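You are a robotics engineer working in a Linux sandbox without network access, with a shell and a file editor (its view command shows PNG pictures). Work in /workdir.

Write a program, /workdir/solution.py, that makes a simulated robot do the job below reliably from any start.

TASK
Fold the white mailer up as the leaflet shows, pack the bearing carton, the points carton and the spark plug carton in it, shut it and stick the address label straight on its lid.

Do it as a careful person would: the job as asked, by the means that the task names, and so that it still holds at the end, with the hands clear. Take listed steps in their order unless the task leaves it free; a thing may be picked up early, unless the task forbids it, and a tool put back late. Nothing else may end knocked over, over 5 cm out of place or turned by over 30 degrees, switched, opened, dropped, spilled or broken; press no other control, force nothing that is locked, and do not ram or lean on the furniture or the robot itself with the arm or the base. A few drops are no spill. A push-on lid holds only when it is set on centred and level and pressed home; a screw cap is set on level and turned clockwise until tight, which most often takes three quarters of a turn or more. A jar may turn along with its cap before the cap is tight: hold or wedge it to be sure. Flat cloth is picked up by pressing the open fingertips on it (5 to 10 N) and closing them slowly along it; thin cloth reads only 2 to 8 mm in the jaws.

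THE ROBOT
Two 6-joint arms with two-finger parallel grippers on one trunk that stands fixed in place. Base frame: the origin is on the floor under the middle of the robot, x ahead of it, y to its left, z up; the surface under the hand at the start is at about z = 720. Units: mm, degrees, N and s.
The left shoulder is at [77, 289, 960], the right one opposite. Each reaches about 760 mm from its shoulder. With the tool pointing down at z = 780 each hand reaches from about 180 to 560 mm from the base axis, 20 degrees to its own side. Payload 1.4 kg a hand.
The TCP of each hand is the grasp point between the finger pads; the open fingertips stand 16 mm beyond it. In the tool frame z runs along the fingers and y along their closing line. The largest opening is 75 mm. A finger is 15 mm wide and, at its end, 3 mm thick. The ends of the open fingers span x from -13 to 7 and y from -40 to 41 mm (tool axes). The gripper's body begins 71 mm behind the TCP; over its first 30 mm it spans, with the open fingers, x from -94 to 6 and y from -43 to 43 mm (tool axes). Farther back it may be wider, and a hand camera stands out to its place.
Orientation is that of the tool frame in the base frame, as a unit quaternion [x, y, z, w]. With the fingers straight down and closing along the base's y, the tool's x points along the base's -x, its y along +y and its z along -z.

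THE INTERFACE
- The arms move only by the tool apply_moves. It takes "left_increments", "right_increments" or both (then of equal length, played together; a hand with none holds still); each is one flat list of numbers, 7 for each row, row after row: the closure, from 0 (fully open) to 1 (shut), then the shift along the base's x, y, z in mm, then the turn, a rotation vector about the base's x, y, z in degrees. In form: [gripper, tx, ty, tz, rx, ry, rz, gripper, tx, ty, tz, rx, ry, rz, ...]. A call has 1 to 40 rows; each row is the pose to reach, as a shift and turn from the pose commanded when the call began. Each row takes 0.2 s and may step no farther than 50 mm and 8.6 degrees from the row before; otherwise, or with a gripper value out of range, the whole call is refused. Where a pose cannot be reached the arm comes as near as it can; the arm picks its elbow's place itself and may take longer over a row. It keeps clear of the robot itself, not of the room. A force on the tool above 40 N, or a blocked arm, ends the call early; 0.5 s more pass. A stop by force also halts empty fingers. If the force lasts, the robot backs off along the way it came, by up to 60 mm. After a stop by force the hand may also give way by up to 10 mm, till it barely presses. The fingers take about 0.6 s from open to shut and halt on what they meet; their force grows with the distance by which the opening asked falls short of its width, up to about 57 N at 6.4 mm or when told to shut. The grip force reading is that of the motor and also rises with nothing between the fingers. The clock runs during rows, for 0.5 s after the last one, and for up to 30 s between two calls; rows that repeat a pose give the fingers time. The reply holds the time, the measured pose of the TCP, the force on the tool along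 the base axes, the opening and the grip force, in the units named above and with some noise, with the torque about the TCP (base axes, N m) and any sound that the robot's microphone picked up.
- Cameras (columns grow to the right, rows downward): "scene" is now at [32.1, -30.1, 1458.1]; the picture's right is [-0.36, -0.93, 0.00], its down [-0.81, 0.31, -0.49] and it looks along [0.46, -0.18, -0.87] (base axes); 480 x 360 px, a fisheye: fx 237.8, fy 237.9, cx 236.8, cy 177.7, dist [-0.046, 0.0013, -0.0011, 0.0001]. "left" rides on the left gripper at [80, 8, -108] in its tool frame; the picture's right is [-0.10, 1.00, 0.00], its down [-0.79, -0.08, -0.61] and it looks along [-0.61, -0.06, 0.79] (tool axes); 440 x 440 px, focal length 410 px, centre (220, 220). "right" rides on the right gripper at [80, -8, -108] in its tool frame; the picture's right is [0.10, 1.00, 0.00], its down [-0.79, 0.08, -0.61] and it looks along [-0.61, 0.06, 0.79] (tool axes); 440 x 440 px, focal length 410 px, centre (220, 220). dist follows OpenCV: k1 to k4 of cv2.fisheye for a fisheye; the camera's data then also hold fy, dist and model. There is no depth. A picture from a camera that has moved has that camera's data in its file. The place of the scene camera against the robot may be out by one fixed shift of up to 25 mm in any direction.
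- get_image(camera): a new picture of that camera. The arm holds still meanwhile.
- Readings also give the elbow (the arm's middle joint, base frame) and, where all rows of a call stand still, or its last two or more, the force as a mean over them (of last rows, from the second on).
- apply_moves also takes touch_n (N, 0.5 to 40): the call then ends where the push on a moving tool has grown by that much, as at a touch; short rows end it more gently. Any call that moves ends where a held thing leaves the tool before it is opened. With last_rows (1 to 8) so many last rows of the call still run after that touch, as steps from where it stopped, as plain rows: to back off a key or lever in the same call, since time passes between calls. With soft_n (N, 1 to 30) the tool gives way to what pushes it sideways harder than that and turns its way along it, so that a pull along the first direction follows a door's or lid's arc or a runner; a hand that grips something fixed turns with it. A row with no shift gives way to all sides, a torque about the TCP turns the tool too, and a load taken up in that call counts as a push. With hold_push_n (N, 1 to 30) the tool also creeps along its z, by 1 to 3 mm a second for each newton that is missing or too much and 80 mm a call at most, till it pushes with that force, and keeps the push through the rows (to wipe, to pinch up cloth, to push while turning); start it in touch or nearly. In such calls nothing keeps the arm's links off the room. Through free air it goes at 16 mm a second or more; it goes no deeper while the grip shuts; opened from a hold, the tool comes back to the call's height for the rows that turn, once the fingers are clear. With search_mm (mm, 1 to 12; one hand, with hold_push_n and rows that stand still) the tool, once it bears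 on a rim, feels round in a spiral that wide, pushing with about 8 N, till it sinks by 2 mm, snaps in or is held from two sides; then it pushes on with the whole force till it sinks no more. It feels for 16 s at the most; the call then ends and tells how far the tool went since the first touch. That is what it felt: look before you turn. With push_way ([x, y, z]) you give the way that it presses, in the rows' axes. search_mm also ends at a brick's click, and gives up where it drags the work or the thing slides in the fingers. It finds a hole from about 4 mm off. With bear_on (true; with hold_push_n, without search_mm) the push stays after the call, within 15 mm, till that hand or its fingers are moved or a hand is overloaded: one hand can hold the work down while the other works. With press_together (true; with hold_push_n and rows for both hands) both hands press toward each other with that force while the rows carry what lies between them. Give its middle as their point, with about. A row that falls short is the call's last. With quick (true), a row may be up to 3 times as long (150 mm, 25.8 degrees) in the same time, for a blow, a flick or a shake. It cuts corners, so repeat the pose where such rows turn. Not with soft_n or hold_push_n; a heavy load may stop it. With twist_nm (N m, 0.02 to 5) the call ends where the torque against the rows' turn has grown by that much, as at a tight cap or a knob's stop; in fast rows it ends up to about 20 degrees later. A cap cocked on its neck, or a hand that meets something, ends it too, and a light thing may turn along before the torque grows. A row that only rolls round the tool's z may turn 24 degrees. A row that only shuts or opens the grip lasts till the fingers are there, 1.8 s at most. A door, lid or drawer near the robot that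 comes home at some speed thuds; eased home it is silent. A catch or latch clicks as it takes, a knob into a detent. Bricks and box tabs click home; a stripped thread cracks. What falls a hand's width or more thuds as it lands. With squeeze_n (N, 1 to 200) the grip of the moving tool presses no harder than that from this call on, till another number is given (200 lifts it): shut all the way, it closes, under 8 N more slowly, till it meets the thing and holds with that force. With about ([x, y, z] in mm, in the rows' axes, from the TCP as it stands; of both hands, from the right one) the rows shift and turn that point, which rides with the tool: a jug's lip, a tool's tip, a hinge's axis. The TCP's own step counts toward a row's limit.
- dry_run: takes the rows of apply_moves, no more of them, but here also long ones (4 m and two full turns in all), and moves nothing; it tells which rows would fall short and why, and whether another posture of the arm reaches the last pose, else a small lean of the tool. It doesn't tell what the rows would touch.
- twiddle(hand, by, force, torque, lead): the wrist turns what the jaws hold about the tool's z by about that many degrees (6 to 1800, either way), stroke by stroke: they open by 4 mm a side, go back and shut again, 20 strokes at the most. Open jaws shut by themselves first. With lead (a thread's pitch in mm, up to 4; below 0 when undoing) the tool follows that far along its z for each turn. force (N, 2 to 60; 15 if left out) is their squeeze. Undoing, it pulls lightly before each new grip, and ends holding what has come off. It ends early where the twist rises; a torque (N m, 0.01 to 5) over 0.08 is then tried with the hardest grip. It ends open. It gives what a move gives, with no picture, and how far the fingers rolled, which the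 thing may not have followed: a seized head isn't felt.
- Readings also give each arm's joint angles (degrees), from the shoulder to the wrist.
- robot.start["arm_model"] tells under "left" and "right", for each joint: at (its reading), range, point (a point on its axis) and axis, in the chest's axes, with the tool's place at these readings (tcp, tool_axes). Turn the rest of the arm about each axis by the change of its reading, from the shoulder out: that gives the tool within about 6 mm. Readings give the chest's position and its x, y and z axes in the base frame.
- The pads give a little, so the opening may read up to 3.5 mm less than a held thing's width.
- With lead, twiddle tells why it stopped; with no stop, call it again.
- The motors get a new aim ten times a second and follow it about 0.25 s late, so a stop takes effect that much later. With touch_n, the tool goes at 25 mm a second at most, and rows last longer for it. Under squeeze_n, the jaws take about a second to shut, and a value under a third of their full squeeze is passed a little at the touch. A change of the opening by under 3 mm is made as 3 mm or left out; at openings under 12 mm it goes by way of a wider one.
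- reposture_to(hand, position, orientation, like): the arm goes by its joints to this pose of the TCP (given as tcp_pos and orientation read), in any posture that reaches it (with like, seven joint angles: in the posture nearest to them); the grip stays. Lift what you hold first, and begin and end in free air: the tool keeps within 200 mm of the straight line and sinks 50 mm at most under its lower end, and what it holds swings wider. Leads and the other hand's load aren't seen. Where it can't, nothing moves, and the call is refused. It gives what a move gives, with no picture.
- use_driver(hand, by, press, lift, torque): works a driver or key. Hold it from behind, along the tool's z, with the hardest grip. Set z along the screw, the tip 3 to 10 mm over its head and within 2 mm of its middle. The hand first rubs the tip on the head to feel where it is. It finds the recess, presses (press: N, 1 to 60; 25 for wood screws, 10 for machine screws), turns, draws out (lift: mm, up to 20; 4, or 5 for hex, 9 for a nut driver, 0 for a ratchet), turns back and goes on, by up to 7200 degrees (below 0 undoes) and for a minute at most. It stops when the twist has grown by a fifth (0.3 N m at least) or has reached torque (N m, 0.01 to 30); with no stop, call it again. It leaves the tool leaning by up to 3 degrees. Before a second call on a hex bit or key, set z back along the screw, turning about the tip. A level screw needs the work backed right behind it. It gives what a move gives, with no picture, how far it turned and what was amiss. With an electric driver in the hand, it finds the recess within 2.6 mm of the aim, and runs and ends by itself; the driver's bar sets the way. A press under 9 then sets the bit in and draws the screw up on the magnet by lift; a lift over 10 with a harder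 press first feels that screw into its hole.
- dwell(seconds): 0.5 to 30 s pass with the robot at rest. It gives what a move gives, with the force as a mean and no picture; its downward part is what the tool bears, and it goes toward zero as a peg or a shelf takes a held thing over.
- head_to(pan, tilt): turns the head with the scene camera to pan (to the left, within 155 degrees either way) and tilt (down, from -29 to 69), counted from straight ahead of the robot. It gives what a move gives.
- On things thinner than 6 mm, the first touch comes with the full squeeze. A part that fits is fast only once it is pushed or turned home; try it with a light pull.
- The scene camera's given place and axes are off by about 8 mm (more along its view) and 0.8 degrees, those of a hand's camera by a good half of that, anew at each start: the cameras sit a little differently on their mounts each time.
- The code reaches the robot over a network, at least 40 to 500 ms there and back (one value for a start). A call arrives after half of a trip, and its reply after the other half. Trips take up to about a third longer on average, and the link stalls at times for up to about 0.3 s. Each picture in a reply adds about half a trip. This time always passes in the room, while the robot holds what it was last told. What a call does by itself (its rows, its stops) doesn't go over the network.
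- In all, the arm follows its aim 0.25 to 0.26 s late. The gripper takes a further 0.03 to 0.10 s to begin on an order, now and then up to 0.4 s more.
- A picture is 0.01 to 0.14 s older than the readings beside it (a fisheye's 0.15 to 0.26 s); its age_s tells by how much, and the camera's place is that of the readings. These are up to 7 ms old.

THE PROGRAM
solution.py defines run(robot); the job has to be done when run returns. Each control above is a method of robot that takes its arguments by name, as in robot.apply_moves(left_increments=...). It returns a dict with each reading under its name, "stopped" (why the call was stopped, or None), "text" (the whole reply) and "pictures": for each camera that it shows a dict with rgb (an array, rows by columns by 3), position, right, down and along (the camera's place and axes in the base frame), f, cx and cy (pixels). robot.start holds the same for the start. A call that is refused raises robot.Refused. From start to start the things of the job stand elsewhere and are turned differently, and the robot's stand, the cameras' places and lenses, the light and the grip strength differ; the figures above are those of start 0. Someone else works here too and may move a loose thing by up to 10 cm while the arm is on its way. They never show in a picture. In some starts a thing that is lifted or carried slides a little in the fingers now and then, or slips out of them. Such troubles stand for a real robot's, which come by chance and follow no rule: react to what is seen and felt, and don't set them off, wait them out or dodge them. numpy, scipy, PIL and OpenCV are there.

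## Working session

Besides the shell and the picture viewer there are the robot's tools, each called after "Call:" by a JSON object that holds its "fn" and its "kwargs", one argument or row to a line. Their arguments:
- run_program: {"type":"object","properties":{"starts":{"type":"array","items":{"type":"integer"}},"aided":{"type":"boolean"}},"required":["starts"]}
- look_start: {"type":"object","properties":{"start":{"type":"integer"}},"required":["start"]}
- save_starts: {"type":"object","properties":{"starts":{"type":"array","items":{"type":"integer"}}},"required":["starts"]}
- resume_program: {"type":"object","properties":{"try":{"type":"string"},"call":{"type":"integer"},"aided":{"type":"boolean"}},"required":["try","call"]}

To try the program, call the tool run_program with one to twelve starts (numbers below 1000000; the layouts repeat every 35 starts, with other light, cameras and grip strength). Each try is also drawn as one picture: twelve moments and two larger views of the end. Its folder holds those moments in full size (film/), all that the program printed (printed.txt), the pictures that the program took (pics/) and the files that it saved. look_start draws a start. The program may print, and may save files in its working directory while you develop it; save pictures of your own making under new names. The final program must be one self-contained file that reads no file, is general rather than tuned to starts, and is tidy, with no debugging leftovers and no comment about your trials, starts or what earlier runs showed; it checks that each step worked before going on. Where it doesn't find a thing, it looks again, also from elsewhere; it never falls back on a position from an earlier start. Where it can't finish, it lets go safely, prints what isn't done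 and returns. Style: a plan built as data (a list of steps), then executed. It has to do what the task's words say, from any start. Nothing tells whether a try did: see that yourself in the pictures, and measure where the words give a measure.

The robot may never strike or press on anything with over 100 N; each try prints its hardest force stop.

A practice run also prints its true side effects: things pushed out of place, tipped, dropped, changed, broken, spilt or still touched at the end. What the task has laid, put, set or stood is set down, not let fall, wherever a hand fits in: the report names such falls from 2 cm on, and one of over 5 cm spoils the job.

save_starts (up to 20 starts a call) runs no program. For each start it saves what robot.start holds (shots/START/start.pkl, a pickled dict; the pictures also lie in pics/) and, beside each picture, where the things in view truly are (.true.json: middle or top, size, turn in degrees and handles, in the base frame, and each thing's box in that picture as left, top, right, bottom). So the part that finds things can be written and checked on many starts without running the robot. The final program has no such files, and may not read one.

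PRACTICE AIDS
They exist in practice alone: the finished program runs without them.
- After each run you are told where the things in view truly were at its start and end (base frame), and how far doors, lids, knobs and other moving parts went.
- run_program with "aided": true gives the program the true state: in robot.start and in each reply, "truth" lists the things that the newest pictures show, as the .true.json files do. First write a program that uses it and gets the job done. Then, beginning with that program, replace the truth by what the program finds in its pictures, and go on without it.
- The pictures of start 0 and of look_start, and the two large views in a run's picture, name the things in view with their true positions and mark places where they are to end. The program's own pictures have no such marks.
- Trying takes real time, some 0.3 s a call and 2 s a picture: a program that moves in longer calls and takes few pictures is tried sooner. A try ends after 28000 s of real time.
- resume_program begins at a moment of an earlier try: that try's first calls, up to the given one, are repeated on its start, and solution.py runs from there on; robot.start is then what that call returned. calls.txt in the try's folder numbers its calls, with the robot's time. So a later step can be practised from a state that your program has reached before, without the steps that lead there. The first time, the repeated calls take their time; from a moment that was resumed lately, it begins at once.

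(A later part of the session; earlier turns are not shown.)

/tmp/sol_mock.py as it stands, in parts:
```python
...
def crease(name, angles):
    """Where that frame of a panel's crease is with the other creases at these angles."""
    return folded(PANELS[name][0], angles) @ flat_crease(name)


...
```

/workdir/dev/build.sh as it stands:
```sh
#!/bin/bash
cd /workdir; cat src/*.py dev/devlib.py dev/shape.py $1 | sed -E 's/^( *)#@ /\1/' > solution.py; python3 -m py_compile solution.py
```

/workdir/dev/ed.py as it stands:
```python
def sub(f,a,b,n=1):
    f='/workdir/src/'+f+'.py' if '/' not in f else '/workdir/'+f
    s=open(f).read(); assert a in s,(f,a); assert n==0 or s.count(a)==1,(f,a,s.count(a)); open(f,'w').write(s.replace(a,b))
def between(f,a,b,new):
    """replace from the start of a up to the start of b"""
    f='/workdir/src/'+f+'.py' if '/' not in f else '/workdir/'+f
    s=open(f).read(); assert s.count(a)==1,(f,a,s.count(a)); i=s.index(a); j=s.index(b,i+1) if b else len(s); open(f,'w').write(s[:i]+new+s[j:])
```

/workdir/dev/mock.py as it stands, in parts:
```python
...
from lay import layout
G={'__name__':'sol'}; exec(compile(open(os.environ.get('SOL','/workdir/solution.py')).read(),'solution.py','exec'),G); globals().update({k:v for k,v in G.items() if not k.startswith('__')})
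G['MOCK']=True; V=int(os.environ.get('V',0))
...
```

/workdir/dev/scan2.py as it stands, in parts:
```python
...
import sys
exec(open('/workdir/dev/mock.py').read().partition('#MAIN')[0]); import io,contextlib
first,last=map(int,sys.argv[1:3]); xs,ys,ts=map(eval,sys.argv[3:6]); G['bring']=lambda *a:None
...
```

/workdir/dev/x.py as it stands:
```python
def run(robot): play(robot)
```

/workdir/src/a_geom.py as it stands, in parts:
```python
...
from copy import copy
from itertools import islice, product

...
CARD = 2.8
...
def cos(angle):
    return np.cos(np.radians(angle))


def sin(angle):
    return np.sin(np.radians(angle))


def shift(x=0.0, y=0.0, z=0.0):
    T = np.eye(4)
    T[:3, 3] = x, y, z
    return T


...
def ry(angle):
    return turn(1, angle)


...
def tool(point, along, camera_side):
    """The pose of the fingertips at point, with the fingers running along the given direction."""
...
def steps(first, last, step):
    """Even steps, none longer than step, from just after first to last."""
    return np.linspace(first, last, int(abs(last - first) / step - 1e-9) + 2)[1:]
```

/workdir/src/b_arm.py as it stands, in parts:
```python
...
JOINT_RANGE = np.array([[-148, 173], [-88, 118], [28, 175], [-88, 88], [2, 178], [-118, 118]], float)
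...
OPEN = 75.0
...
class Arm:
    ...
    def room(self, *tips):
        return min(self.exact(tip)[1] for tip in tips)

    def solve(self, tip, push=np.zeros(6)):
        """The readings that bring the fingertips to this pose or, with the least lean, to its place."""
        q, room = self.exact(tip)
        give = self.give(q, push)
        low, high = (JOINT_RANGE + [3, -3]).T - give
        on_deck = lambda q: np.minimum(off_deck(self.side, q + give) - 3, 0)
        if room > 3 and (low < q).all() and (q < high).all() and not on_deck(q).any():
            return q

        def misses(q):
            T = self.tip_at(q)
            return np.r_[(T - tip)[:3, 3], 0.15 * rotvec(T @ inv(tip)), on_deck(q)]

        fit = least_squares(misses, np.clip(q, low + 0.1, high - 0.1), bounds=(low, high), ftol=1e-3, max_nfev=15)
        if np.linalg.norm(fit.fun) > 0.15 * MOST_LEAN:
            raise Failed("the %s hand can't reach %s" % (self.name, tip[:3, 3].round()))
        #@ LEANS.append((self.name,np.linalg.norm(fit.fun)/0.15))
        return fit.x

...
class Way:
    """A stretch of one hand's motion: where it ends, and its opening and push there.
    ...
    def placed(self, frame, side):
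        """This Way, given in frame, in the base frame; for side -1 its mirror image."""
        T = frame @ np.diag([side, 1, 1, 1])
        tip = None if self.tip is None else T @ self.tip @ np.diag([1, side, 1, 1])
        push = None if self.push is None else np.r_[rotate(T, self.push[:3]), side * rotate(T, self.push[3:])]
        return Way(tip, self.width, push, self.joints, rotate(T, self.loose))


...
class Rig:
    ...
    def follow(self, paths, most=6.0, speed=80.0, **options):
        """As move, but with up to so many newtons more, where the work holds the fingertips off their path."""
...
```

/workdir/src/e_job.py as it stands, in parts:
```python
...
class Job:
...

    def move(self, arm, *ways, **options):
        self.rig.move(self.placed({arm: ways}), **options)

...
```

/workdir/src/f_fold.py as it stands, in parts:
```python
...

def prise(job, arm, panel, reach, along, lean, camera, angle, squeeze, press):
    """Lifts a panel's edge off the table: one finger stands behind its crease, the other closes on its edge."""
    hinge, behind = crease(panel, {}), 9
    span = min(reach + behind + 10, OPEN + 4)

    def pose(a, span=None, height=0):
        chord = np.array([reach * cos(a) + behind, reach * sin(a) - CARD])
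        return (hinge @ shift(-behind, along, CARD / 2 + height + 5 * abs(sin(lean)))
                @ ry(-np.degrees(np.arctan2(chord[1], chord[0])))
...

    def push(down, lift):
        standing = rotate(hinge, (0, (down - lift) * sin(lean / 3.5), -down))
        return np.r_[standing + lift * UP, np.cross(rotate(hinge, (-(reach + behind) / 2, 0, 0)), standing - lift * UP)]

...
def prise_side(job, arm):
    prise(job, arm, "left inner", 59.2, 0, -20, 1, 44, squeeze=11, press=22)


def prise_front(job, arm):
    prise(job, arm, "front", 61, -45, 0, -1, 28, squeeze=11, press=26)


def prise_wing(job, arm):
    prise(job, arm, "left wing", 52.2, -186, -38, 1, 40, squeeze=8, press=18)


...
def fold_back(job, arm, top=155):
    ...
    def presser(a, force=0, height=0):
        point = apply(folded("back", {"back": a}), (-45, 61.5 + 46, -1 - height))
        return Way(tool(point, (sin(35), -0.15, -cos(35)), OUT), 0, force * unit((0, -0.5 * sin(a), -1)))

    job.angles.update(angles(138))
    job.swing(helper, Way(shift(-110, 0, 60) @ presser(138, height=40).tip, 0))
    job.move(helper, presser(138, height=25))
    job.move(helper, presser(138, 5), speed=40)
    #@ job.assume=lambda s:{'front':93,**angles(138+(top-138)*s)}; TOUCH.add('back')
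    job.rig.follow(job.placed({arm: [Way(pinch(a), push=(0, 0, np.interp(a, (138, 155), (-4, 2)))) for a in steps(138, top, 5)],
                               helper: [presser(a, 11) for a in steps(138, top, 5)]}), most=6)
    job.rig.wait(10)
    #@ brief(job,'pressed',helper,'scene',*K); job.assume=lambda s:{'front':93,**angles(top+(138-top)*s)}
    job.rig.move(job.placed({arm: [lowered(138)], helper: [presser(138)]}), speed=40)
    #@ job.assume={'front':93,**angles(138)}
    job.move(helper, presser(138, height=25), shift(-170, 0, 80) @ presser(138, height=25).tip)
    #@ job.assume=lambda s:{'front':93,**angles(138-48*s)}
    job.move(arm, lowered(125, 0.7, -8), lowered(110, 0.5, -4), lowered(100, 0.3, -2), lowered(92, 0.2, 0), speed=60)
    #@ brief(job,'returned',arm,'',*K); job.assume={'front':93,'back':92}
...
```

View /workdir/v/a.png

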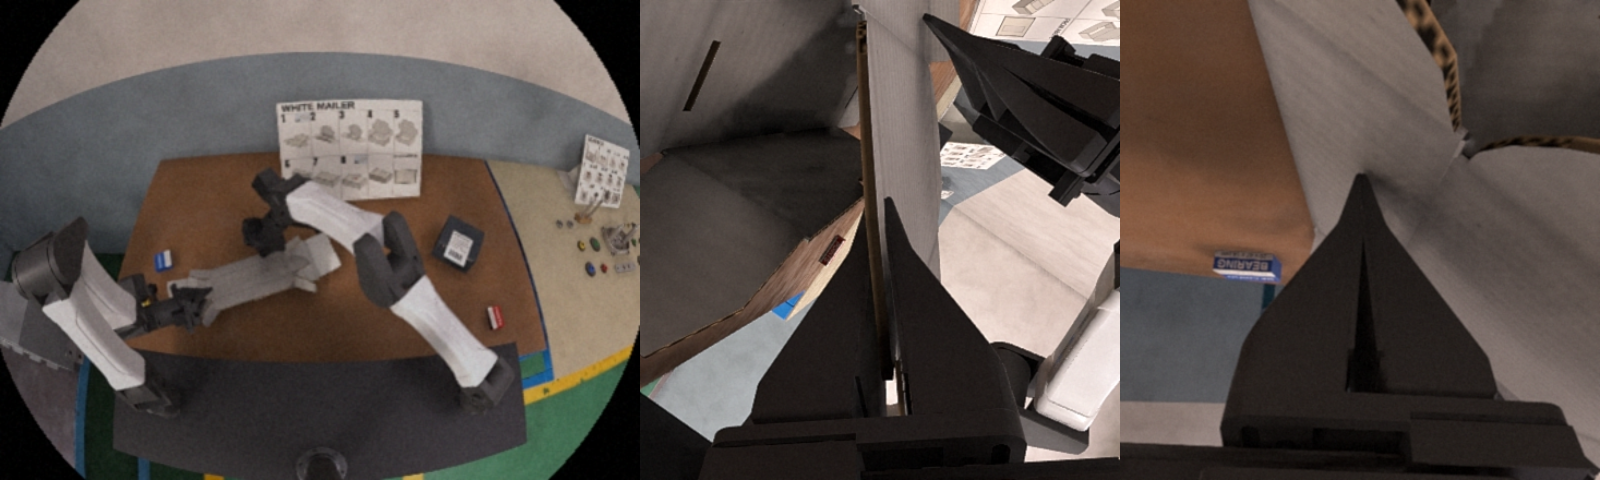

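```bash
cd /workdir/dev && python3 - <<'E'
from ed import *
sub('b_arm','low, high = (JOINT_RANGE + [3, -3]).T - give','low, high = JOINT_RANGE[:, 0] + 3 - np.minimum(give, 0), JOINT_RANGE[:, 1] - 3 - np.maximum(give, 0)')
sub('e_job','''    def move(self, arm, *ways, **options):''','''    def handiest(self, arm, choices, ways_for):
        """The first of some choices whose ways a hand reaches with room to spare, or else the one with the most room."""
        return max(choices, key=lambda choice: min(8, arm.room(*(way.tip for way in self.placed({arm: ways_for(choice)})[arm]))))

    def move(self, arm, *ways, **options):''')
between('f_fold','def prise(job, arm','    def push(down, lift):','''def prise(job, arm, panel, reach, along, leans, camera, angle):
    """Lifts a panel's edge off the table: one finger stands behind its crease, the other closes on its edge."""
    hinge, behind = crease(panel, {}), 9
    span = min(reach + behind + 10, OPEN + 4)

    def leaning(lean, a, span=None, height=0):
        chord = np.array([reach * cos(a) + behind, reach * sin(a) - CARD])
        return (hinge @ shift(-behind, along, CARD / 2 + height + 5 * abs(sin(lean)))
                @ ry(-np.degrees(np.arctan2(chord[1], chord[0])))
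                @ tool(((span or np.linalg.norm(chord)) / 2, 0, 0), (0, sin(lean), -cos(lean)), (0, camera, 0)))

    lean = job.handiest(arm, leans, lambda lean: [leaning(lean, 0), leaning(lean, angle)])
    pose = partial(leaning, lean)
    press, squeeze = between(abs(lean), ((0, 26, 11), (20, 22, 11), (38, 19, 9)))
    #@ print('   prise lean',lean)

''')
sub('f_fold','59.2, 0, -20, 1, 44, squeeze=11, press=22)','59.2, 0, (-20,), 1, 44)')
sub('f_fold','61, -45, 0, -1, 28, squeeze=11, press=26)','61, -45, (0,), -1, 28)')
sub('f_fold','52.2, -186, -38, 1, 40, squeeze=8, press=18)','52.2, -188, range(-18, -39, -4), 1, 36)')
sub('a_geom','from itertools','from functools import partial\nfrom itertools')
sub('f_fold','''    job.rig.follow(job.placed({arm: [Way(pinch(a), push=(0, 0, np.interp(a, (138, 155), (-4, 2)))) for a in steps(138, top, 5)],
                               helper: [presser(a, 11) for a in steps(138, top, 5)]}), most=6)''','''    pressed = *steps(138, top, 5), top, top
    job.rig.follow(job.placed({arm: [Way(pinch(a), push=(0, 0, np.interp(a, (138, 155), (-4, 2)))) for a in pressed],
                               helper: [presser(a, 11) for a in pressed]}), most=6)''')
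sub('dev/devlib.py','REAL={}','''REAL={}
import builtins
def print(*a,**k):
    if 'file' in k or globals().get('MOCK'): return builtins.print(*a,**k)
    with open('out.txt','a') as f: builtins.print(*a,file=f,**k)
    if str(a[0]).startswith(('Trouble','GAVE','Not done','The mailer is')): builtins.print(*[str(x)[:200] for x in a])''')
sub('dev/mock.py',"if not k.startswith('__')})","if not k.startswith('__') and k!='print'})")
E
cd /workdir; dev/build.sh dev/x.py; (python3 dev/mock.py 0,3,14,18,20,27 | grep -E "prise l|FAIL|####|lean [lr]" | sed 's/np.float64//g' | cut -c1-150 | tr '\n' ';' | sed 's/####/\n/g; s/  */ /g')
```

```text
 layout 0 [(416, 20, -90), (415, 10, -90), (395, 10, -90), (440, 0, -90)]; prise lean -20; prise lean -20; prise lean 0; prise lean -34;
 layout 3 [(416, 20, -90), (415, 10, -90), (395, 10, -90), (440, 0, -90)]; prise lean -20; prise lean -20; prise lean 0; prise lean -34;
 layout 14 [(386, 150, -70), (415, 10, -90), (395, 70, -88), (440, 0, -90)]; prise lean -20; prise lean -20; prise lean 0; prise lean -18;
 layout 18 [(416, 20, -90), (415, 10, -90), (395, 60, -88), (440, 0, -90)]; prise lean -20; prise lean -20; prise lean 0; prise lean -34;
 layout 20 [(392, 110, -79), (415, 90, -84), (389, 210, -84), (440, 70, -90)]; prise lean -20; prise lean -20; prise lean 0; prise lean -18;
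 layout 27 [(416, 20, -90), (415, 10, -90), (395, 110, -87), (440, 0, -90)]; prise lean -20; prise lean -20; prise lean 0; prise lean -34;
```

Call:
{"fn": "run_program", "kwargs": {
  "starts": [0,3,8,11,14,18,20,27],
  "aided": true
}}

```text
start 0: the program ran to its end; ended at 1000 s after 506 calls; force stops 0; side effects: none; picture: runs/079_start0/film.png
truly, at the start (base frame, mm): white mailer middle [450.0, -81.0, 721.0], turned 85.0 degrees; bearing carton middle [496.0, 320.0, 729.0], turned 100.0 degrees; white mailer inside top [446.0, -81.0, 723.0], turned 85.0 degrees; points carton middle [330.0, -422.0, 730.0], turned -4.0 degrees; spark plug carton middle [368.0, 302.0, 732.0], turned -171.0 degrees; address label middle [611.0, -418.0, 795.0], turned -78.0 degrees; white mailer right lid wing middle [277.0, 50.0, 721.0], turned to 0.0 degrees (shut 90.0, open 0.0); white mailer right back ear middle [371.0, 54.0, 721.0], turned to 0.0 degrees (shut 90.0, open 0.0); white mailer left lid wing middle [256.0, -179.0, 721.0], turned to 0.0 degrees (shut 90.0, open 0.0); white mailer left back ear middle [348.0, -200.0, 721.0], turned to 0.0 degrees (shut 90.0, open 0.0); white mailer lid middle [268.0, -65.0, 721.0], turned to -0.0 degrees (shut 90.0, open 0.0); white mailer right wall top middle [465.0, 86.0, 721.0], turned to 0.0 degrees (shut 90.0, open 0.0); white mailer right inner wall middle [468.0, 119.0, 721.0], turned to 0.0 degrees (shut 90.0, open 0.0); white mailer right outer wall middle [462.0, 52.0, 721.0], turned to 0.0 degrees (shut 90.0, open 0.0); white mailer back wall middle [358.0, -73.0, 721.0], turned to -0.0 degrees (shut 90.0, open 0.0); white mailer tuck flap middle [181.0, -57.0, 721.0], turned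 to -0.0 degrees (shut 90.0, open 0.0)
truly, at the end (base frame, mm): white mailer middle [408.0, 13.0, 722.0], turned -87.0 degrees; bearing carton middle [478.0, 358.0, 729.0], turned 90.0 degrees; white mailer inside top [412.0, 13.0, 723.0], turned -87.0 degrees; points carton middle [330.0, -422.0, 730.0], turned -4.0 degrees; spark plug carton middle [357.0, 359.0, 732.0], turned -160.0 degrees; address label middle [611.0, -418.0, 795.0], turned -78.0 degrees; white mailer left inner wall middle [397.0, 212.0, 730.0], turned to 16.8 degrees (shut 90.0, open 0.0); white mailer right inner wall middle [418.0, -187.0, 731.0], turned to 17.1 degrees (shut 90.0, open 0.0); white mailer left wall top middle [399.0, 180.0, 722.0], turned to 0.3 degrees (shut 90.0, open 0.0); white mailer left outer wall middle [401.0, 147.0, 722.0], turned to 0.1 degrees (shut 90.0, open 0.0); white mailer right outer wall middle [415.0, -121.0, 722.0], turned to 0.0 degrees (shut 90.0, open 0.0); white mailer left back ear middle [491.0, 145.0, 722.0], turned to 0.0 degrees (shut 90.0, open 0.0); white mailer right back ear middle [505.0, -110.0, 722.0], turned to 0.0 degrees (shut 90.0, open 0.0); label feeder middle [648.0, -410.0, 757.0], turned -78.0 degrees; white mailer front wall middle [331.0, 9.0, 748.0], turned to 60.3 degrees (shut 90.0, open 0.0); white mailer left lid wing middle [585.0, 137.0, 722.0], turned to 0.0 degrees (shut 90.0, open 0.0)
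truly, parts that move: white mailer right lid wing turns from 90 (shut) to 0 (open) degrees: 0 at the start, 0 to 0.1 on the way, 0.1 at the end; white mailer right back ear turns from 90 (shut) to 0 (open) degrees: 0 at the start, 0 to 0 on the way, 0 at the end; white mailer left lid wing turns from 90 (shut) to 0 (open) degrees: 0 at the start, -0.1 to 0.1 on the way, 0 at the end; white mailer left back ear turns from 90 (shut) to 0 (open) degrees: 0 at the start, 0 to 0.1 on the way, 0 at the end; white mailer lid turns from 90 (shut) to 0 (open) degrees: -0 at the start, -0 to -0 on the way, 0 at the end; white mailer right wall top turns from 90 (shut) to 0 (open) degrees: 0 at the start, 0 to 9.3 on the way, 0.6 at the end; white mailer right inner wall turns from 90 (shut) to 0 (open) degrees: 0 at the start, 0 to 36.9 on the way, 17.1 at the end; white mailer right outer wall turns from 90 (shut) to 0 (open) degrees: 0 at the start, -0.1 to 0 on the way, 0 at the end
Trouble as I tried to fold the front wall up: the front stands at 145 degrees.
GAVE UP fold the front wall up

start 3: the program ran to its end; ended at 1239 s after 602 calls; force stops 0; side effects: none; picture: runs/079_start3/film.png
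truly, at the start (base frame, mm): white mailer middle [476.0, -25.0, 721.0], turned -7.0 degrees; bearing carton middle [473.0, 319.0, 729.0], turned 12.0 degrees; white mailer inside top [477.0, -21.0, 723.0], turned -7.0 degrees; points carton middle [383.0, -293.0, 730.0], turned 10.0 degrees; spark plug carton middle [315.0, 345.0, 732.0], turned -152.0 degrees; address label middle [550.0, -410.0, 795.0], turned -61.0 degrees; white mailer front wall middle [466.0, -116.0, 721.0], turned to 0.0 degrees (shut 90.0, open 0.0); white mailer left front ear middle [339.0, -100.0, 721.0], turned to -0.0 degrees (shut 90.0, open 0.0); white mailer left inner wall middle [277.0, -2.0, 721.0], turned to 0.0 degrees (shut 90.0, open 0.0); white mailer left outer wall middle [343.0, -9.0, 721.0], turned to 0.0 degrees (shut 90.0, open 0.0); white mailer left back ear middle [360.0, 80.0, 721.0], turned to 0.0 degrees (shut 90.0, open 0.0); white mailer left wall top middle [310.0, -5.0, 721.0], turned to 0.0 degrees (shut 90.0, open 0.0); white mailer right front ear middle [592.0, -130.0, 721.0], turned to -0.0 degrees (shut 90.0, open 0.0); white mailer left lid wing middle [384.0, 171.0, 721.0], turned to 0.0 degrees (shut 90.0, open 0.0); label feeder middle [584.0, -392.0, 757.0], turned -61.0 degrees; white mailer right outer wall middle [610.0, -40.0, 721.0], turned to 0.0 degrees (shut 90.0, open 0.0)
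truly, at the end (base frame, mm): white mailer middle [432.0, 4.0, 721.0], turned -101.0 degrees; bearing carton middle [445.0, 354.0, 729.0], turned -1.0 degrees; white mailer inside top [436.0, 3.0, 723.0], turned -101.0 degrees; points carton middle [415.0, -347.0, 730.0], turned -91.0 degrees; spark plug carton middle [315.0, 345.0, 732.0], turned -152.0 degrees; address label middle [550.0, -410.0, 795.0], turned -61.0 degrees; white mailer right inner wall middle [393.0, -191.0, 733.0], turned to 19.9 degrees (shut 90.0, open 0.0); white mailer right wall top middle [399.0, -161.0, 722.0], turned to 0.1 degrees (shut 90.0, open 0.0); white mailer left inner wall middle [470.0, 200.0, 732.0], turned to 18.1 degrees (shut 90.0, open 0.0); white mailer left front ear middle [400.0, 140.0, 750.0], turned to 4.4 degrees (shut 90.0, open 0.0); white mailer right lid wing middle [506.0, -127.0, 838.0], turned to 0.0 degrees (shut 90.0, open 0.0); white mailer right front ear middle [333.0, -100.0, 752.0], turned to -39.7 degrees (shut 90.0, open 0.0); label feeder middle [584.0, -392.0, 757.0], turned -61.0 degrees; white mailer right outer wall middle [406.0, -127.0, 722.0], turned to 0.7 degrees (shut 90.0, open 0.0); white mailer right back ear middle [483.0, -135.0, 747.0], turned to -14.0 degrees (shut 90.0, open 0.0); white mailer left outer wall middle [458.0, 136.0, 721.0], turned to -0.0 degrees (shut 90.0, open 0.0)
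truly, parts that move: white mailer front wall turns from 90 (shut) to 0 (open) degrees: 0 at the start, 0 to 158.6 on the way, 94.9 at the end; white mailer left front ear turns from 90 (shut) to 0 (open) degrees: -0 at the start, -70.6 to 30.3 on the way, 4.4 at the end; white mailer left inner wall turns from 90 (shut) to 0 (open) degrees: 0 at the start, -0.1 to 41.2 on the way, 18.1 at the end; white mailer left outer wall turns from 90 (shut) to 0 (open) degrees: 0 at the start, -1.8 to 1.6 on the way, -0 at the end; white mailer left back ear turns from 90 (shut) to 0 (open) degrees: 0 at the start, -29 to 152 on the way, 90.5 at the end; white mailer left wall top turns from 90 (shut) to 0 (open) degrees: 0 at the start, -0.3 to 1.6 on the way, 1.3 at the end; white mailer right front ear turns from 90 (shut) to 0 (open) degrees: -0 at the start, -70.6 to -0 on the way, -39.7 at the end; white mailer left lid wing turns from 90 (shut) to 0 (open) degrees: 0 at the start, -12.2 to 32.9 on the way, 2.2 at the end
Trouble as I tried to fold the left ears in: the left back ear stands at -59 degrees.
GAVE UP fold the left ears in

start 8: the program ran to its end; ended at 627 s after 318 calls; force stops 0; side effects: none; picture: runs/079_start8/film.png
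truly, at the start (base frame, mm): white mailer middle [432.0, -30.0, 721.0], turned -124.0 degrees; bearing carton middle [396.0, 324.0, 729.0], turned -97.0 degrees; white mailer inside top [436.0, -32.0, 723.0], turned -124.0 degrees; points carton middle [379.0, -433.0, 730.0], turned -64.0 degrees; spark plug carton middle [384.0, 237.0, 732.0], turned -154.0 degrees; address label middle [504.0, -406.0, 795.0], turned -52.0 degrees; white mailer right inner wall middle [321.0, -197.0, 721.0], turned to 0.0 degrees (shut 90.0, open 0.0); white mailer front wall middle [356.0, 21.0, 721.0], turned to 0.0 degrees (shut 90.0, open 0.0); white mailer right wall top middle [339.0, -169.0, 721.0], turned to 0.0 degrees (shut 90.0, open 0.0); white mailer right back ear middle [437.0, -186.0, 721.0], turned to 0.0 degrees (shut 90.0, open 0.0); white mailer right outer wall middle [358.0, -141.0, 721.0], turned to 0.0 degrees (shut 90.0, open 0.0); white mailer left front ear middle [428.0, 126.0, 721.0], turned to -0.0 degrees (shut 90.0, open 0.0); white mailer right lid wing middle [521.0, -227.0, 721.0], turned to 0.0 degrees (shut 90.0, open 0.0); white mailer right front ear middle [286.0, -85.0, 721.0], turned to -0.0 degrees (shut 90.0, open 0.0); white mailer left outer wall middle [507.0, 82.0, 721.0], turned to 0.0 degrees (shut 90.0, open 0.0); label feeder middle [534.0, -383.0, 757.0], turned -52.0 degrees
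truly, at the end (base frame, mm): white mailer middle [398.0, 23.0, 722.0], turned -93.0 degrees; bearing carton middle [396.0, 324.0, 729.0], turned -97.0 degrees; white mailer inside top [402.0, 22.0, 723.0], turned -93.0 degrees; points carton middle [379.0, -433.0, 730.0], turned -64.0 degrees; spark plug carton middle [532.0, 337.0, 732.0], turned 180.0 degrees; address label middle [504.0, -406.0, 795.0], turned -52.0 degrees; white mailer left inner wall middle [407.0, 222.0, 731.0], turned to 19.0 degrees (shut 90.0, open 0.0); white mailer left wall top middle [406.0, 190.0, 722.0], turned to -0.3 degrees (shut 90.0, open 0.0); white mailer left front ear middle [313.0, 154.0, 724.0], turned to 0.0 degrees (shut 90.0, open 0.0); white mailer left outer wall middle [404.0, 156.0, 722.0], turned to 0.0 degrees (shut 90.0, open 0.0); white mailer left back ear middle [494.0, 145.0, 722.0], turned to 0.0 degrees (shut 90.0, open 0.0); label feeder middle [534.0, -383.0, 757.0], turned -52.0 degrees; white mailer left lid wing middle [586.0, 128.0, 722.0], turned to 0.0 degrees (shut 90.0, open 0.0); white mailer front wall middle [306.0, 27.0, 724.0], turned to 4.3 degrees (shut 90.0, open 0.0); white mailer right inner wall middle [388.0, -177.0, 732.0], turned to 19.1 degrees (shut 90.0, open 0.0); white mailer back wall middle [490.0, 18.0, 722.0], turned to -0.0 degrees (shut 90.0, open 0.0)
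truly, parts that move: white mailer right inner wall turns from 90 (shut) to 0 (open) degrees: 0 at the start, 0 to 39.8 on the way, 19.1 at the end; white mailer front wall turns from 90 (shut) to 0 (open) degrees: 0 at the start, 0 to 4.3 on the way, 4.3 at the end; white mailer right wall top turns from 90 (shut) to 0 (open) degrees: 0 at the start, 0 to 3.6 on the way, 0.2 at the end; white mailer right back ear turns from 90 (shut) to 0 (open) degrees: 0 at the start, 0 to 0.1 on the way, 0 at the end; white mailer right outer wall turns from 90 (shut) to 0 (open) degrees: 0 at the start, -0.1 to 0 on the way, 0 at the end; white mailer left front ear turns from 90 (shut) to 0 (open) degrees: -0 at the start, -0 to -0 on the way, 0 at the end; white mailer right lid wing turns from 90 (shut) to 0 (open) degrees: 0 at the start, 0 to 0 on the way, 0 at the end; white mailer right front ear turns from 90 (shut) to 0 (open) degrees: -0 at the start, -0 to -0 on the way, 0 at the end
Trouble as I tried to lift the front wall's edge: the front stands at 2 degrees.
GAVE UP lift the front wall's edge

start 11: the program ran to its end; ended at 1429 s after 638 calls; force stops 0; side effects: none; picture: runs/079_start11/film.png
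truly, at the start (base frame, mm): white mailer middle [366.0, 42.0, 721.0], turned -64.0 degrees; bearing carton middle [428.0, 300.0, 729.0], turned 72.0 degrees; white mailer inside top [369.0, 44.0, 723.0], turned -64.0 degrees; points carton middle [315.0, -310.0, 730.0], turned 5.0 degrees; spark plug carton middle [335.0, 475.0, 732.0], turned -131.0 degrees; address label middle [400.0, -284.0, 795.0], turned -87.0 degrees; white mailer right front ear middle [339.0, -112.0, 721.0], turned to -0.0 degrees (shut 90.0, open 0.0); white mailer right wall top middle [439.0, -109.0, 721.0], turned to 0.0 degrees (shut 90.0, open 0.0); white mailer right outer wall middle [424.0, -79.0, 721.0], turned to 0.0 degrees (shut 90.0, open 0.0); white mailer right inner wall middle [453.0, -139.0, 721.0], turned to 0.0 degrees (shut 90.0, open 0.0); label feeder middle [438.0, -282.0, 757.0], turned -87.0 degrees; white mailer left outer wall middle [308.0, 163.0, 721.0], turned to 0.0 degrees (shut 90.0, open 0.0); white mailer left wall top middle [293.0, 193.0, 721.0], turned to 0.0 degrees (shut 90.0, open 0.0); white mailer left inner wall middle [278.0, 223.0, 721.0], turned to 0.0 degrees (shut 90.0, open 0.0); white mailer left front ear middle [229.0, 117.0, 721.0], turned to -0.0 degrees (shut 90.0, open 0.0); white mailer front wall middle [283.0, 2.0, 721.0], turned to 0.0 degrees (shut 90.0, open 0.0)
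truly, at the end (base frame, mm): white mailer middle [405.0, 40.0, 721.0], turned -89.0 degrees; bearing carton middle [414.0, 397.0, 729.0], turned 19.0 degrees; white mailer inside top [409.0, 40.0, 723.0], turned -89.0 degrees; points carton middle [315.0, -310.0, 730.0], turned 5.0 degrees; spark plug carton middle [335.0, 475.0, 732.0], turned -131.0 degrees; address label middle [400.0, -284.0, 795.0], turned -87.0 degrees; label feeder middle [438.0, -282.0, 757.0], turned -87.0 degrees; white mailer left inner wall middle [401.0, 236.0, 739.0], turned to 24.9 degrees (shut 90.0, open 0.0); white mailer right inner wall middle [408.0, -159.0, 731.0], turned to 18.1 degrees (shut 90.0, open 0.0); white mailer left wall top middle [402.0, 208.0, 722.0], turned to 8.9 degrees (shut 90.0, open 0.0); white mailer left front ear middle [342.0, 166.0, 751.0], turned to 4.3 degrees (shut 90.0, open 0.0); white mailer right wall top middle [408.0, -128.0, 722.0], turned to 0.3 degrees (shut 90.0, open 0.0); white mailer right front ear middle [327.0, -82.0, 750.0], turned to -39.0 degrees (shut 90.0, open 0.0); white mailer left outer wall middle [402.0, 174.0, 721.0], turned to -0.0 degrees (shut 90.0, open 0.0); white mailer right outer wall middle [407.0, -94.0, 722.0], turned to 0.1 degrees (shut 90.0, open 0.0); white mailer left lid wing middle [515.0, 157.0, 833.0], turned to 1.0 degrees (shut 90.0, open 0.0)
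truly, parts that move: white mailer right front ear turns from 90 (shut) to 0 (open) degrees: -0 at the start, -69.5 to -0 on the way, -39 at the end; white mailer right wall top turns from 90 (shut) to 0 (open) degrees: 0 at the start, 0 to 7.3 on the way, 0.3 at the end; white mailer right outer wall turns from 90 (shut) to 0 (open) degrees: 0 at the start, -0.1 to 0.3 on the way, 0.1 at the end; white mailer right inner wall turns from 90 (shut) to 0 (open) degrees: 0 at the start, 0 to 38.5 on the way, 18.1 at the end; white mailer left outer wall turns from 90 (shut) to 0 (open) degrees: 0 at the start, -1.1 to 2.6 on the way, -0 at the end; white mailer left wall top turns from 90 (shut) to 0 (open) degrees: 0 at the start, 0 to 27.7 on the way, 8.9 at the end; white mailer left inner wall turns from 90 (shut) to 0 (open) degrees: 0 at the start, 0 to 54.5 on the way, 24.9 at the end; white mailer left front ear turns from 90 (shut) to 0 (open) degrees: -0 at the start, -69.5 to 28.2 on the way, 4.3 at the end
Trouble as I tried to roll the left wall over: the left outer stands at 12 degrees.
GAVE UP roll the left wall over

start 14: the program ran to its end; ended at 693 s after 330 calls; force stops 0; side effects: none; picture: runs/079_start14/film.png
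truly, at the start (base frame, mm): white mailer middle [314.0, -17.0, 721.0], turned -68.0 degrees; bearing carton middle [411.0, 326.0, 729.0], turned 74.0 degrees; white mailer inside top [318.0, -15.0, 723.0], turned -68.0 degrees; points carton middle [263.0, -471.0, 730.0], turned -175.0 degrees; spark plug carton middle [253.0, 385.0, 732.0], turned 135.0 degrees; address label middle [447.0, -369.0, 795.0], turned -124.0 degrees; white mailer right front ear middle [278.0, -169.0, 721.0], turned to -0.0 degrees (shut 90.0, open 0.0); white mailer right outer wall middle [364.0, -141.0, 721.0], turned to 0.0 degrees (shut 90.0, open 0.0); white mailer right wall top middle [377.0, -173.0, 721.0], turned to 0.0 degrees (shut 90.0, open 0.0); white mailer right inner wall middle [390.0, -203.0, 721.0], turned to 0.0 degrees (shut 90.0, open 0.0); white mailer left outer wall middle [263.0, 107.0, 721.0], turned to 0.0 degrees (shut 90.0, open 0.0); white mailer left front ear middle [182.0, 67.0, 721.0], turned to -0.0 degrees (shut 90.0, open 0.0); white mailer front wall middle [229.0, -52.0, 721.0], turned to 0.0 degrees (shut 90.0, open 0.0); white mailer left wall top middle [251.0, 139.0, 721.0], turned to 0.0 degrees (shut 90.0, open 0.0); white mailer left inner wall middle [238.0, 169.0, 721.0], turned to 0.0 degrees (shut 90.0, open 0.0); white mailer left back ear middle [350.0, 135.0, 721.0], turned to 0.0 degrees (shut 90.0, open 0.0)
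truly, at the end (base frame, mm): white mailer middle [411.0, 168.0, 722.0], turned -67.0 degrees; bearing carton middle [453.0, 444.0, 729.0], turned 21.0 degrees; white mailer inside top [415.0, 169.0, 723.0], turned -67.0 degrees; points carton middle [263.0, -471.0, 730.0], turned -175.0 degrees; spark plug carton middle [333.0, 486.0, 732.0], turned -139.0 degrees; address label middle [447.0, -369.0, 795.0], turned -124.0 degrees; label feeder middle [478.0, -390.0, 757.0], turned -124.0 degrees; white mailer left inner wall middle [331.0, 352.0, 722.0], turned to 0.0 degrees (shut 90.0, open 0.0); white mailer left wall top middle [344.0, 322.0, 722.0], turned to -0.0 degrees (shut 90.0, open 0.0); white mailer right front ear middle [378.0, 15.0, 722.0], turned to 0.0 degrees (shut 90.0, open 0.0); white mailer left outer wall middle [358.0, 291.0, 722.0], turned to 0.0 degrees (shut 90.0, open 0.0); white mailer left front ear middle [277.0, 249.0, 722.0], turned to 0.0 degrees (shut 90.0, open 0.0); white mailer right inner wall middle [491.0, -17.0, 722.0], turned to 0.0 degrees (shut 90.0, open 0.0); white mailer left back ear middle [444.0, 321.0, 722.0], turned to 0.0 degrees (shut 90.0, open 0.0); white mailer right outer wall middle [464.0, 45.0, 722.0], turned to -0.0 degrees (shut 90.0, open 0.0); white mailer left lid wing middle [534.0, 346.0, 722.0], turned to 0.0 degrees (shut 90.0, open 0.0)
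truly, parts that move: white mailer right front ear turns from 90 (shut) to 0 (open) degrees: -0 at the start, -0 to -0 on the way, 0 at the end; white mailer right outer wall turns from 90 (shut) to 0 (open) degrees: 0 at the start, 0 to 0 on the way, -0 at the end; white mailer right wall top turns from 90 (shut) to 0 (open) degrees: 0 at the start, 0 to 0.3 on the way, 0.1 at the end; white mailer right inner wall turns from 90 (shut) to 0 (open) degrees: 0 at the start, -0.1 to 0 on the way, 0 at the end; white mailer left outer wall turns from 90 (shut) to 0 (open) degrees: 0 at the start, 0 to 0 on the way, 0 at the end; white mailer left front ear turns from 90 (shut) to 0 (open) degrees: -0 at the start, -0 to -0 on the way, 0 at the end; white mailer front wall turns from 90 (shut) to 0 (open) degrees: 0 at the start, 0 to 0 on the way, 0 at the end; white mailer left wall top turns from 90 (shut) to 0 (open) degrees: 0 at the start, 0 to 0 on the way, -0 at the end
Trouble as I tried to lift the right wall's edge: the right inner stands at 4 degrees.
GAVE UP lift the right wall's edge

start 18: the program ran to its end; ended at 634 s after 327 calls; force stops 0; side effects: none; picture: runs/079_start18/film.png
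truly, at the start (base frame, mm): white mailer middle [434.0, 31.0, 721.0], turned -88.0 degrees; bearing carton middle [612.0, 225.0, 729.0], turned 66.0 degrees; white mailer inside top [438.0, 31.0, 723.0], turned -88.0 degrees; points carton middle [446.0, -271.0, 730.0], turned -70.0 degrees; spark plug carton middle [565.0, 334.0, 732.0], turned -166.0 degrees; address label middle [598.0, -321.0, 795.0], turned -72.0 degrees; white mailer right front ear middle [347.0, -100.0, 721.0], turned to -0.0 degrees (shut 90.0, open 0.0); white mailer front wall middle [342.0, 28.0, 721.0], turned to 0.0 degrees (shut 90.0, open 0.0); white mailer right outer wall middle [438.0, -103.0, 721.0], turned to 0.0 degrees (shut 90.0, open 0.0); white mailer right wall top middle [439.0, -137.0, 721.0], turned to 0.0 degrees (shut 90.0, open 0.0); white mailer right inner wall middle [440.0, -171.0, 721.0], turned to 0.0 degrees (shut 90.0, open 0.0); white mailer left front ear middle [339.0, 155.0, 721.0], turned to -0.0 degrees (shut 90.0, open 0.0); white mailer right back ear middle [529.0, -94.0, 721.0], turned to 0.0 degrees (shut 90.0, open 0.0); white mailer left inner wall middle [428.0, 232.0, 721.0], turned to 0.0 degrees (shut 90.0, open 0.0); white mailer back wall middle [526.0, 33.0, 721.0], turned to -0.0 degrees (shut 90.0, open 0.0); white mailer left outer wall middle [430.0, 164.0, 721.0], turned to 0.0 degrees (shut 90.0, open 0.0)
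truly, at the end (base frame, mm): white mailer middle [434.0, 32.0, 722.0], turned -89.0 degrees; bearing carton middle [441.0, 366.0, 729.0], turned 91.0 degrees; white mailer inside top [438.0, 32.0, 723.0], turned -89.0 degrees; points carton middle [424.0, -313.0, 730.0], turned -89.0 degrees; spark plug carton middle [565.0, 334.0, 732.0], turned -166.0 degrees; address label middle [598.0, -321.0, 795.0], turned -72.0 degrees; white mailer left inner wall middle [430.0, 232.0, 731.0], turned to 18.3 degrees (shut 90.0, open 0.0); white mailer right inner wall middle [439.0, -168.0, 731.0], turned to 17.9 degrees (shut 90.0, open 0.0); white mailer left outer wall middle [431.0, 166.0, 722.0], turned to 0.0 degrees (shut 90.0, open 0.0); white mailer right outer wall middle [437.0, -102.0, 722.0], turned to 0.0 degrees (shut 90.0, open 0.0); label feeder middle [635.0, -309.0, 757.0], turned -72.0 degrees; white mailer left back ear middle [522.0, 161.0, 722.0], turned to 0.0 degrees (shut 90.0, open 0.0); white mailer right back ear middle [528.0, -93.0, 722.0], turned to 0.0 degrees (shut 90.0, open 0.0); white mailer front wall middle [359.0, 30.0, 749.0], turned to 63.6 degrees (shut 90.0, open 0.0); white mailer left lid wing middle [615.0, 151.0, 722.0], turned to 0.0 degrees (shut 90.0, open 0.0); white mailer right lid wing middle [620.0, -78.0, 722.0], turned to 0.0 degrees (shut 90.0, open 0.0)
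truly, parts that move: white mailer right front ear turns from 90 (shut) to 0 (open) degrees: -0 at the start, -0 to -0 on the way, 0 at the end; white mailer front wall turns from 90 (shut) to 0 (open) degrees: 0 at the start, 0 to 129.8 on the way, 63.6 at the end; white mailer right outer wall turns from 90 (shut) to 0 (open) degrees: 0 at the start, -0.1 to 0.1 on the way, 0 at the end; white mailer right wall top turns from 90 (shut) to 0 (open) degrees: 0 at the start, -0.3 to 0.7 on the way, -0.3 at the end; white mailer right inner wall turns from 90 (shut) to 0 (open) degrees: 0 at the start, 0 to 40.5 on the way, 17.9 at the end; white mailer left front ear turns from 90 (shut) to 0 (open) degrees: -0 at the start, -0 to -0 on the way, 0 at the end; white mailer right back ear turns from 90 (shut) to 0 (open) degrees: 0 at the start, 0 to 0 on the way, 0 at the end; white mailer left inner wall turns from 90 (shut) to 0 (open) degrees: 0 at the start, -0.2 to 38.1 on the way, 18.3 at the end
Trouble as I tried to fold the front wall up: the front stands at 151 degrees.
GAVE UP fold the front wall up

start 20: the program ran to its end; ended at 1352 s after 782 calls; force stops 0; side effects: none; picture: runs/079_start20/film.png
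truly, at the start (base frame, mm): white mailer middle [466.0, 18.0, 721.0], turned -2.0 degrees; white mailer inside top [466.0, 22.0, 723.0], turned -2.0 degrees; points carton middle [258.0, -214.0, 730.0], turned -15.0 degrees; spark plug carton middle [343.0, 408.0, 732.0], turned -162.0 degrees; address label middle [476.0, -234.0, 795.0], turned -72.0 degrees; white mailer left front ear middle [336.0, -69.0, 721.0], turned to -0.0 degrees (shut 90.0, open 0.0); white mailer left outer wall middle [332.0, 22.0, 721.0], turned to 0.0 degrees (shut 90.0, open 0.0); white mailer left wall top middle [298.0, 23.0, 721.0], turned to 0.0 degrees (shut 90.0, open 0.0); white mailer left back ear middle [341.0, 112.0, 721.0], turned to 0.0 degrees (shut 90.0, open 0.0); white mailer left inner wall middle [265.0, 24.0, 721.0], turned to 0.0 degrees (shut 90.0, open 0.0); white mailer left lid wing middle [357.0, 205.0, 721.0], turned to 0.0 degrees (shut 90.0, open 0.0); white mailer front wall middle [463.0, -74.0, 721.0], turned to 0.0 degrees (shut 90.0, open 0.0); label feeder middle [512.0, -222.0, 757.0], turned -72.0 degrees; white mailer lid middle [471.0, 200.0, 721.0], turned to -0.0 degrees (shut 90.0, open 0.0); white mailer back wall middle [469.0, 110.0, 721.0], turned to -0.0 degrees (shut 90.0, open 0.0); white mailer tuck flap middle [474.0, 287.0, 721.0], turned to -0.0 degrees (shut 90.0, open 0.0)
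truly, at the end (base frame, mm): white mailer middle [414.0, 95.0, 721.0], turned -83.0 degrees; bearing carton middle [462.0, 451.0, 729.0], turned 20.0 degrees; white mailer inside top [418.0, 96.0, 723.0], turned -83.0 degrees; points carton middle [258.0, -214.0, 730.0], turned -15.0 degrees; spark plug carton middle [257.0, 451.0, 732.0], turned -165.0 degrees; address label middle [476.0, -234.0, 795.0], turned -72.0 degrees; label feeder middle [512.0, -222.0, 757.0], turned -72.0 degrees; white mailer right inner wall middle [437.0, -103.0, 732.0], turned to 19.9 degrees (shut 90.0, open 0.0); white mailer left lid wing middle [478.0, 218.0, 843.0], turned to -0.1 degrees (shut 90.0, open 0.0); white mailer left inner wall middle [401.0, 207.0, 786.0], turned to 73.7 degrees (shut 90.0, open 0.0); white mailer right front ear middle [350.0, -34.0, 751.0], turned to -40.1 degrees (shut 90.0, open 0.0); white mailer left outer wall middle [400.0, 217.0, 746.0], turned to 52.3 degrees (shut 90.0, open 0.0); white mailer right wall top middle [433.0, -71.0, 722.0], turned to -0.2 degrees (shut 90.0, open 0.0); white mailer right outer wall middle [429.0, -38.0, 722.0], turned to 0.1 degrees (shut 90.0, open 0.0); white mailer right lid wing middle [503.0, -10.0, 843.0], turned to 0.0 degrees (shut 90.0, open 0.0); white mailer right back ear middle [497.0, -23.0, 750.0], turned to -7.7 degrees (shut 90.0, open 0.0)
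truly, parts that move: white mailer left front ear turns from 90 (shut) to 0 (open) degrees: -0 at the start, -71.4 to 159.8 on the way, 89.9 at the end; white mailer left outer wall turns from 90 (shut) to 0 (open) degrees: 0 at the start, -0.1 to 91.1 on the way, 52.3 at the end; white mailer left wall top turns from 90 (shut) to 0 (open) degrees: 0 at the start, 0 to 61.4 on the way, 34.9 at the end; white mailer left back ear turns from 90 (shut) to 0 (open) degrees: 0 at the start, -23.8 to 149.7 on the way, 89 at the end; white mailer left inner wall turns from 90 (shut) to 0 (open) degrees: 0 at the start, 0 to 123.9 on the way, 73.7 at the end; white mailer left lid wing turns from 90 (shut) to 0 (open) degrees: 0 at the start, -13.7 to 37.7 on the way, -0.1 at the end; white mailer front wall turns from 90 (shut) to 0 (open) degrees: 0 at the start, 0 to 158.8 on the way, 91.4 at the end; white mailer lid turns from 90 (shut) to 0 (open) degrees: -0 at the start, -5.8 to 9.9 on the way, 0.3 at the end
Trouble as I tried to fold the left ears in: the spark plug carton has been moved.
Trouble as I tried to roll the left wall over: the left outer stands at 55 degrees.
GAVE UP roll the left wall over

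start 27: the program ran to its end; ended at 653 s after 303 calls; force stops 0; side effects: none; picture: runs/079_start27/film.png
truly, at the start (base frame, mm): white mailer middle [459.0, 107.0, 721.0], turned -164.0 degrees; bearing carton middle [529.0, 338.0, 729.0], turned -27.0 degrees; white mailer inside top [460.0, 104.0, 723.0], turned -164.0 degrees; points carton middle [340.0, -329.0, 730.0], turned -49.0 degrees; spark plug carton middle [720.0, 284.0, 732.0], turned 49.0 degrees; address label middle [447.0, -333.0, 795.0], turned -115.0 degrees; white mailer right lid wing middle [399.0, -101.0, 721.0], turned to 0.0 degrees (shut 90.0, open 0.0); white mailer right back ear middle [361.0, -15.0, 721.0], turned to 0.0 degrees (shut 90.0, open 0.0); white mailer right inner wall middle [265.0, 53.0, 721.0], turned to -0.0 degrees (shut 90.0, open 0.0); white mailer right wall top middle [297.0, 62.0, 721.0], turned to -0.0 degrees (shut 90.0, open 0.0); white mailer right outer wall middle [330.0, 71.0, 721.0], turned to -0.0 degrees (shut 90.0, open 0.0); white mailer right front ear middle [312.0, 160.0, 721.0], turned to -0.0 degrees (shut 90.0, open 0.0); white mailer lid middle [509.0, -68.0, 721.0], turned to -0.0 degrees (shut 90.0, open 0.0); white mailer back wall middle [484.0, 19.0, 721.0], turned to -0.0 degrees (shut 90.0, open 0.0); white mailer front wall middle [434.0, 196.0, 721.0], turned to 0.0 degrees (shut 90.0, open 0.0); white mailer tuck flap middle [532.0, -152.0, 721.0], turned to -0.0 degrees (shut 90.0, open 0.0)
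truly, at the end (base frame, mm): white mailer middle [410.0, 25.0, 722.0], turned -90.0 degrees; bearing carton middle [529.0, 338.0, 729.0], turned -27.0 degrees; white mailer inside top [414.0, 25.0, 723.0], turned -90.0 degrees; points carton middle [340.0, -329.0, 730.0], turned -49.0 degrees; spark plug carton middle [720.0, 284.0, 732.0], turned 49.0 degrees; address label middle [447.0, -333.0, 795.0], turned -115.0 degrees; white mailer left inner wall middle [412.0, 225.0, 730.0], turned to 17.0 degrees (shut 90.0, open 0.0); white mailer left wall top middle [411.0, 193.0, 722.0], turned to -0.7 degrees (shut 90.0, open 0.0); white mailer left front ear middle [321.0, 153.0, 727.0], turned to 0.0 degrees (shut 90.0, open 0.0); white mailer left outer wall middle [411.0, 159.0, 722.0], turned to 0.1 degrees (shut 90.0, open 0.0); label feeder middle [482.0, -349.0, 757.0], turned -115.0 degrees; white mailer left back ear middle [502.0, 152.0, 722.0], turned to 0.0 degrees (shut 90.0, open 0.0); white mailer front wall middle [319.0, 26.0, 727.0], turned to 10.6 degrees (shut 90.0, open 0.0); white mailer left lid wing middle [595.0, 138.0, 722.0], turned to 0.0 degrees (shut 90.0, open 0.0); white mailer right inner wall middle [408.0, -175.0, 730.0], turned to 17.6 degrees (shut 90.0, open 0.0)
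truly, parts that move: white mailer right lid wing turns from 90 (shut) to 0 (open) degrees: 0 at the start, 0 to 0.1 on the way, 0 at the end; white mailer right back ear turns from 90 (shut) to 0 (open) degrees: 0 at the start, 0 to 0.1 on the way, 0 at the end; white mailer right inner wall turns from 90 (shut) to 0 (open) degrees: -0 at the start, -0 to 39.7 on the way, 17.6 at the end; white mailer right wall top turns from 90 (shut) to 0 (open) degrees: -0 at the start, -1.1 to 6.1 on the way, -0.9 at the end; white mailer right outer wall turns from 90 (shut) to 0 (open) degrees: -0 at the start, -0.1 to 0.1 on the way, 0.1 at the end; white mailer right front ear turns from 90 (shut) to 0 (open) degrees: -0 at the start, -0 to -0 on the way, 0 at the end; white mailer lid turns from 90 (shut) to 0 (open) degrees: -0 at the start, -0 to -0 on the way, 0 at the end; white mailer back wall turns from 90 (shut) to 0 (open) degrees: -0 at the start, -0 to -0 on the way, -0 at the end
Trouble as I tried to lift the front wall's edge: the front stands at -9 degrees.
GAVE UP lift the front wall's edge
```

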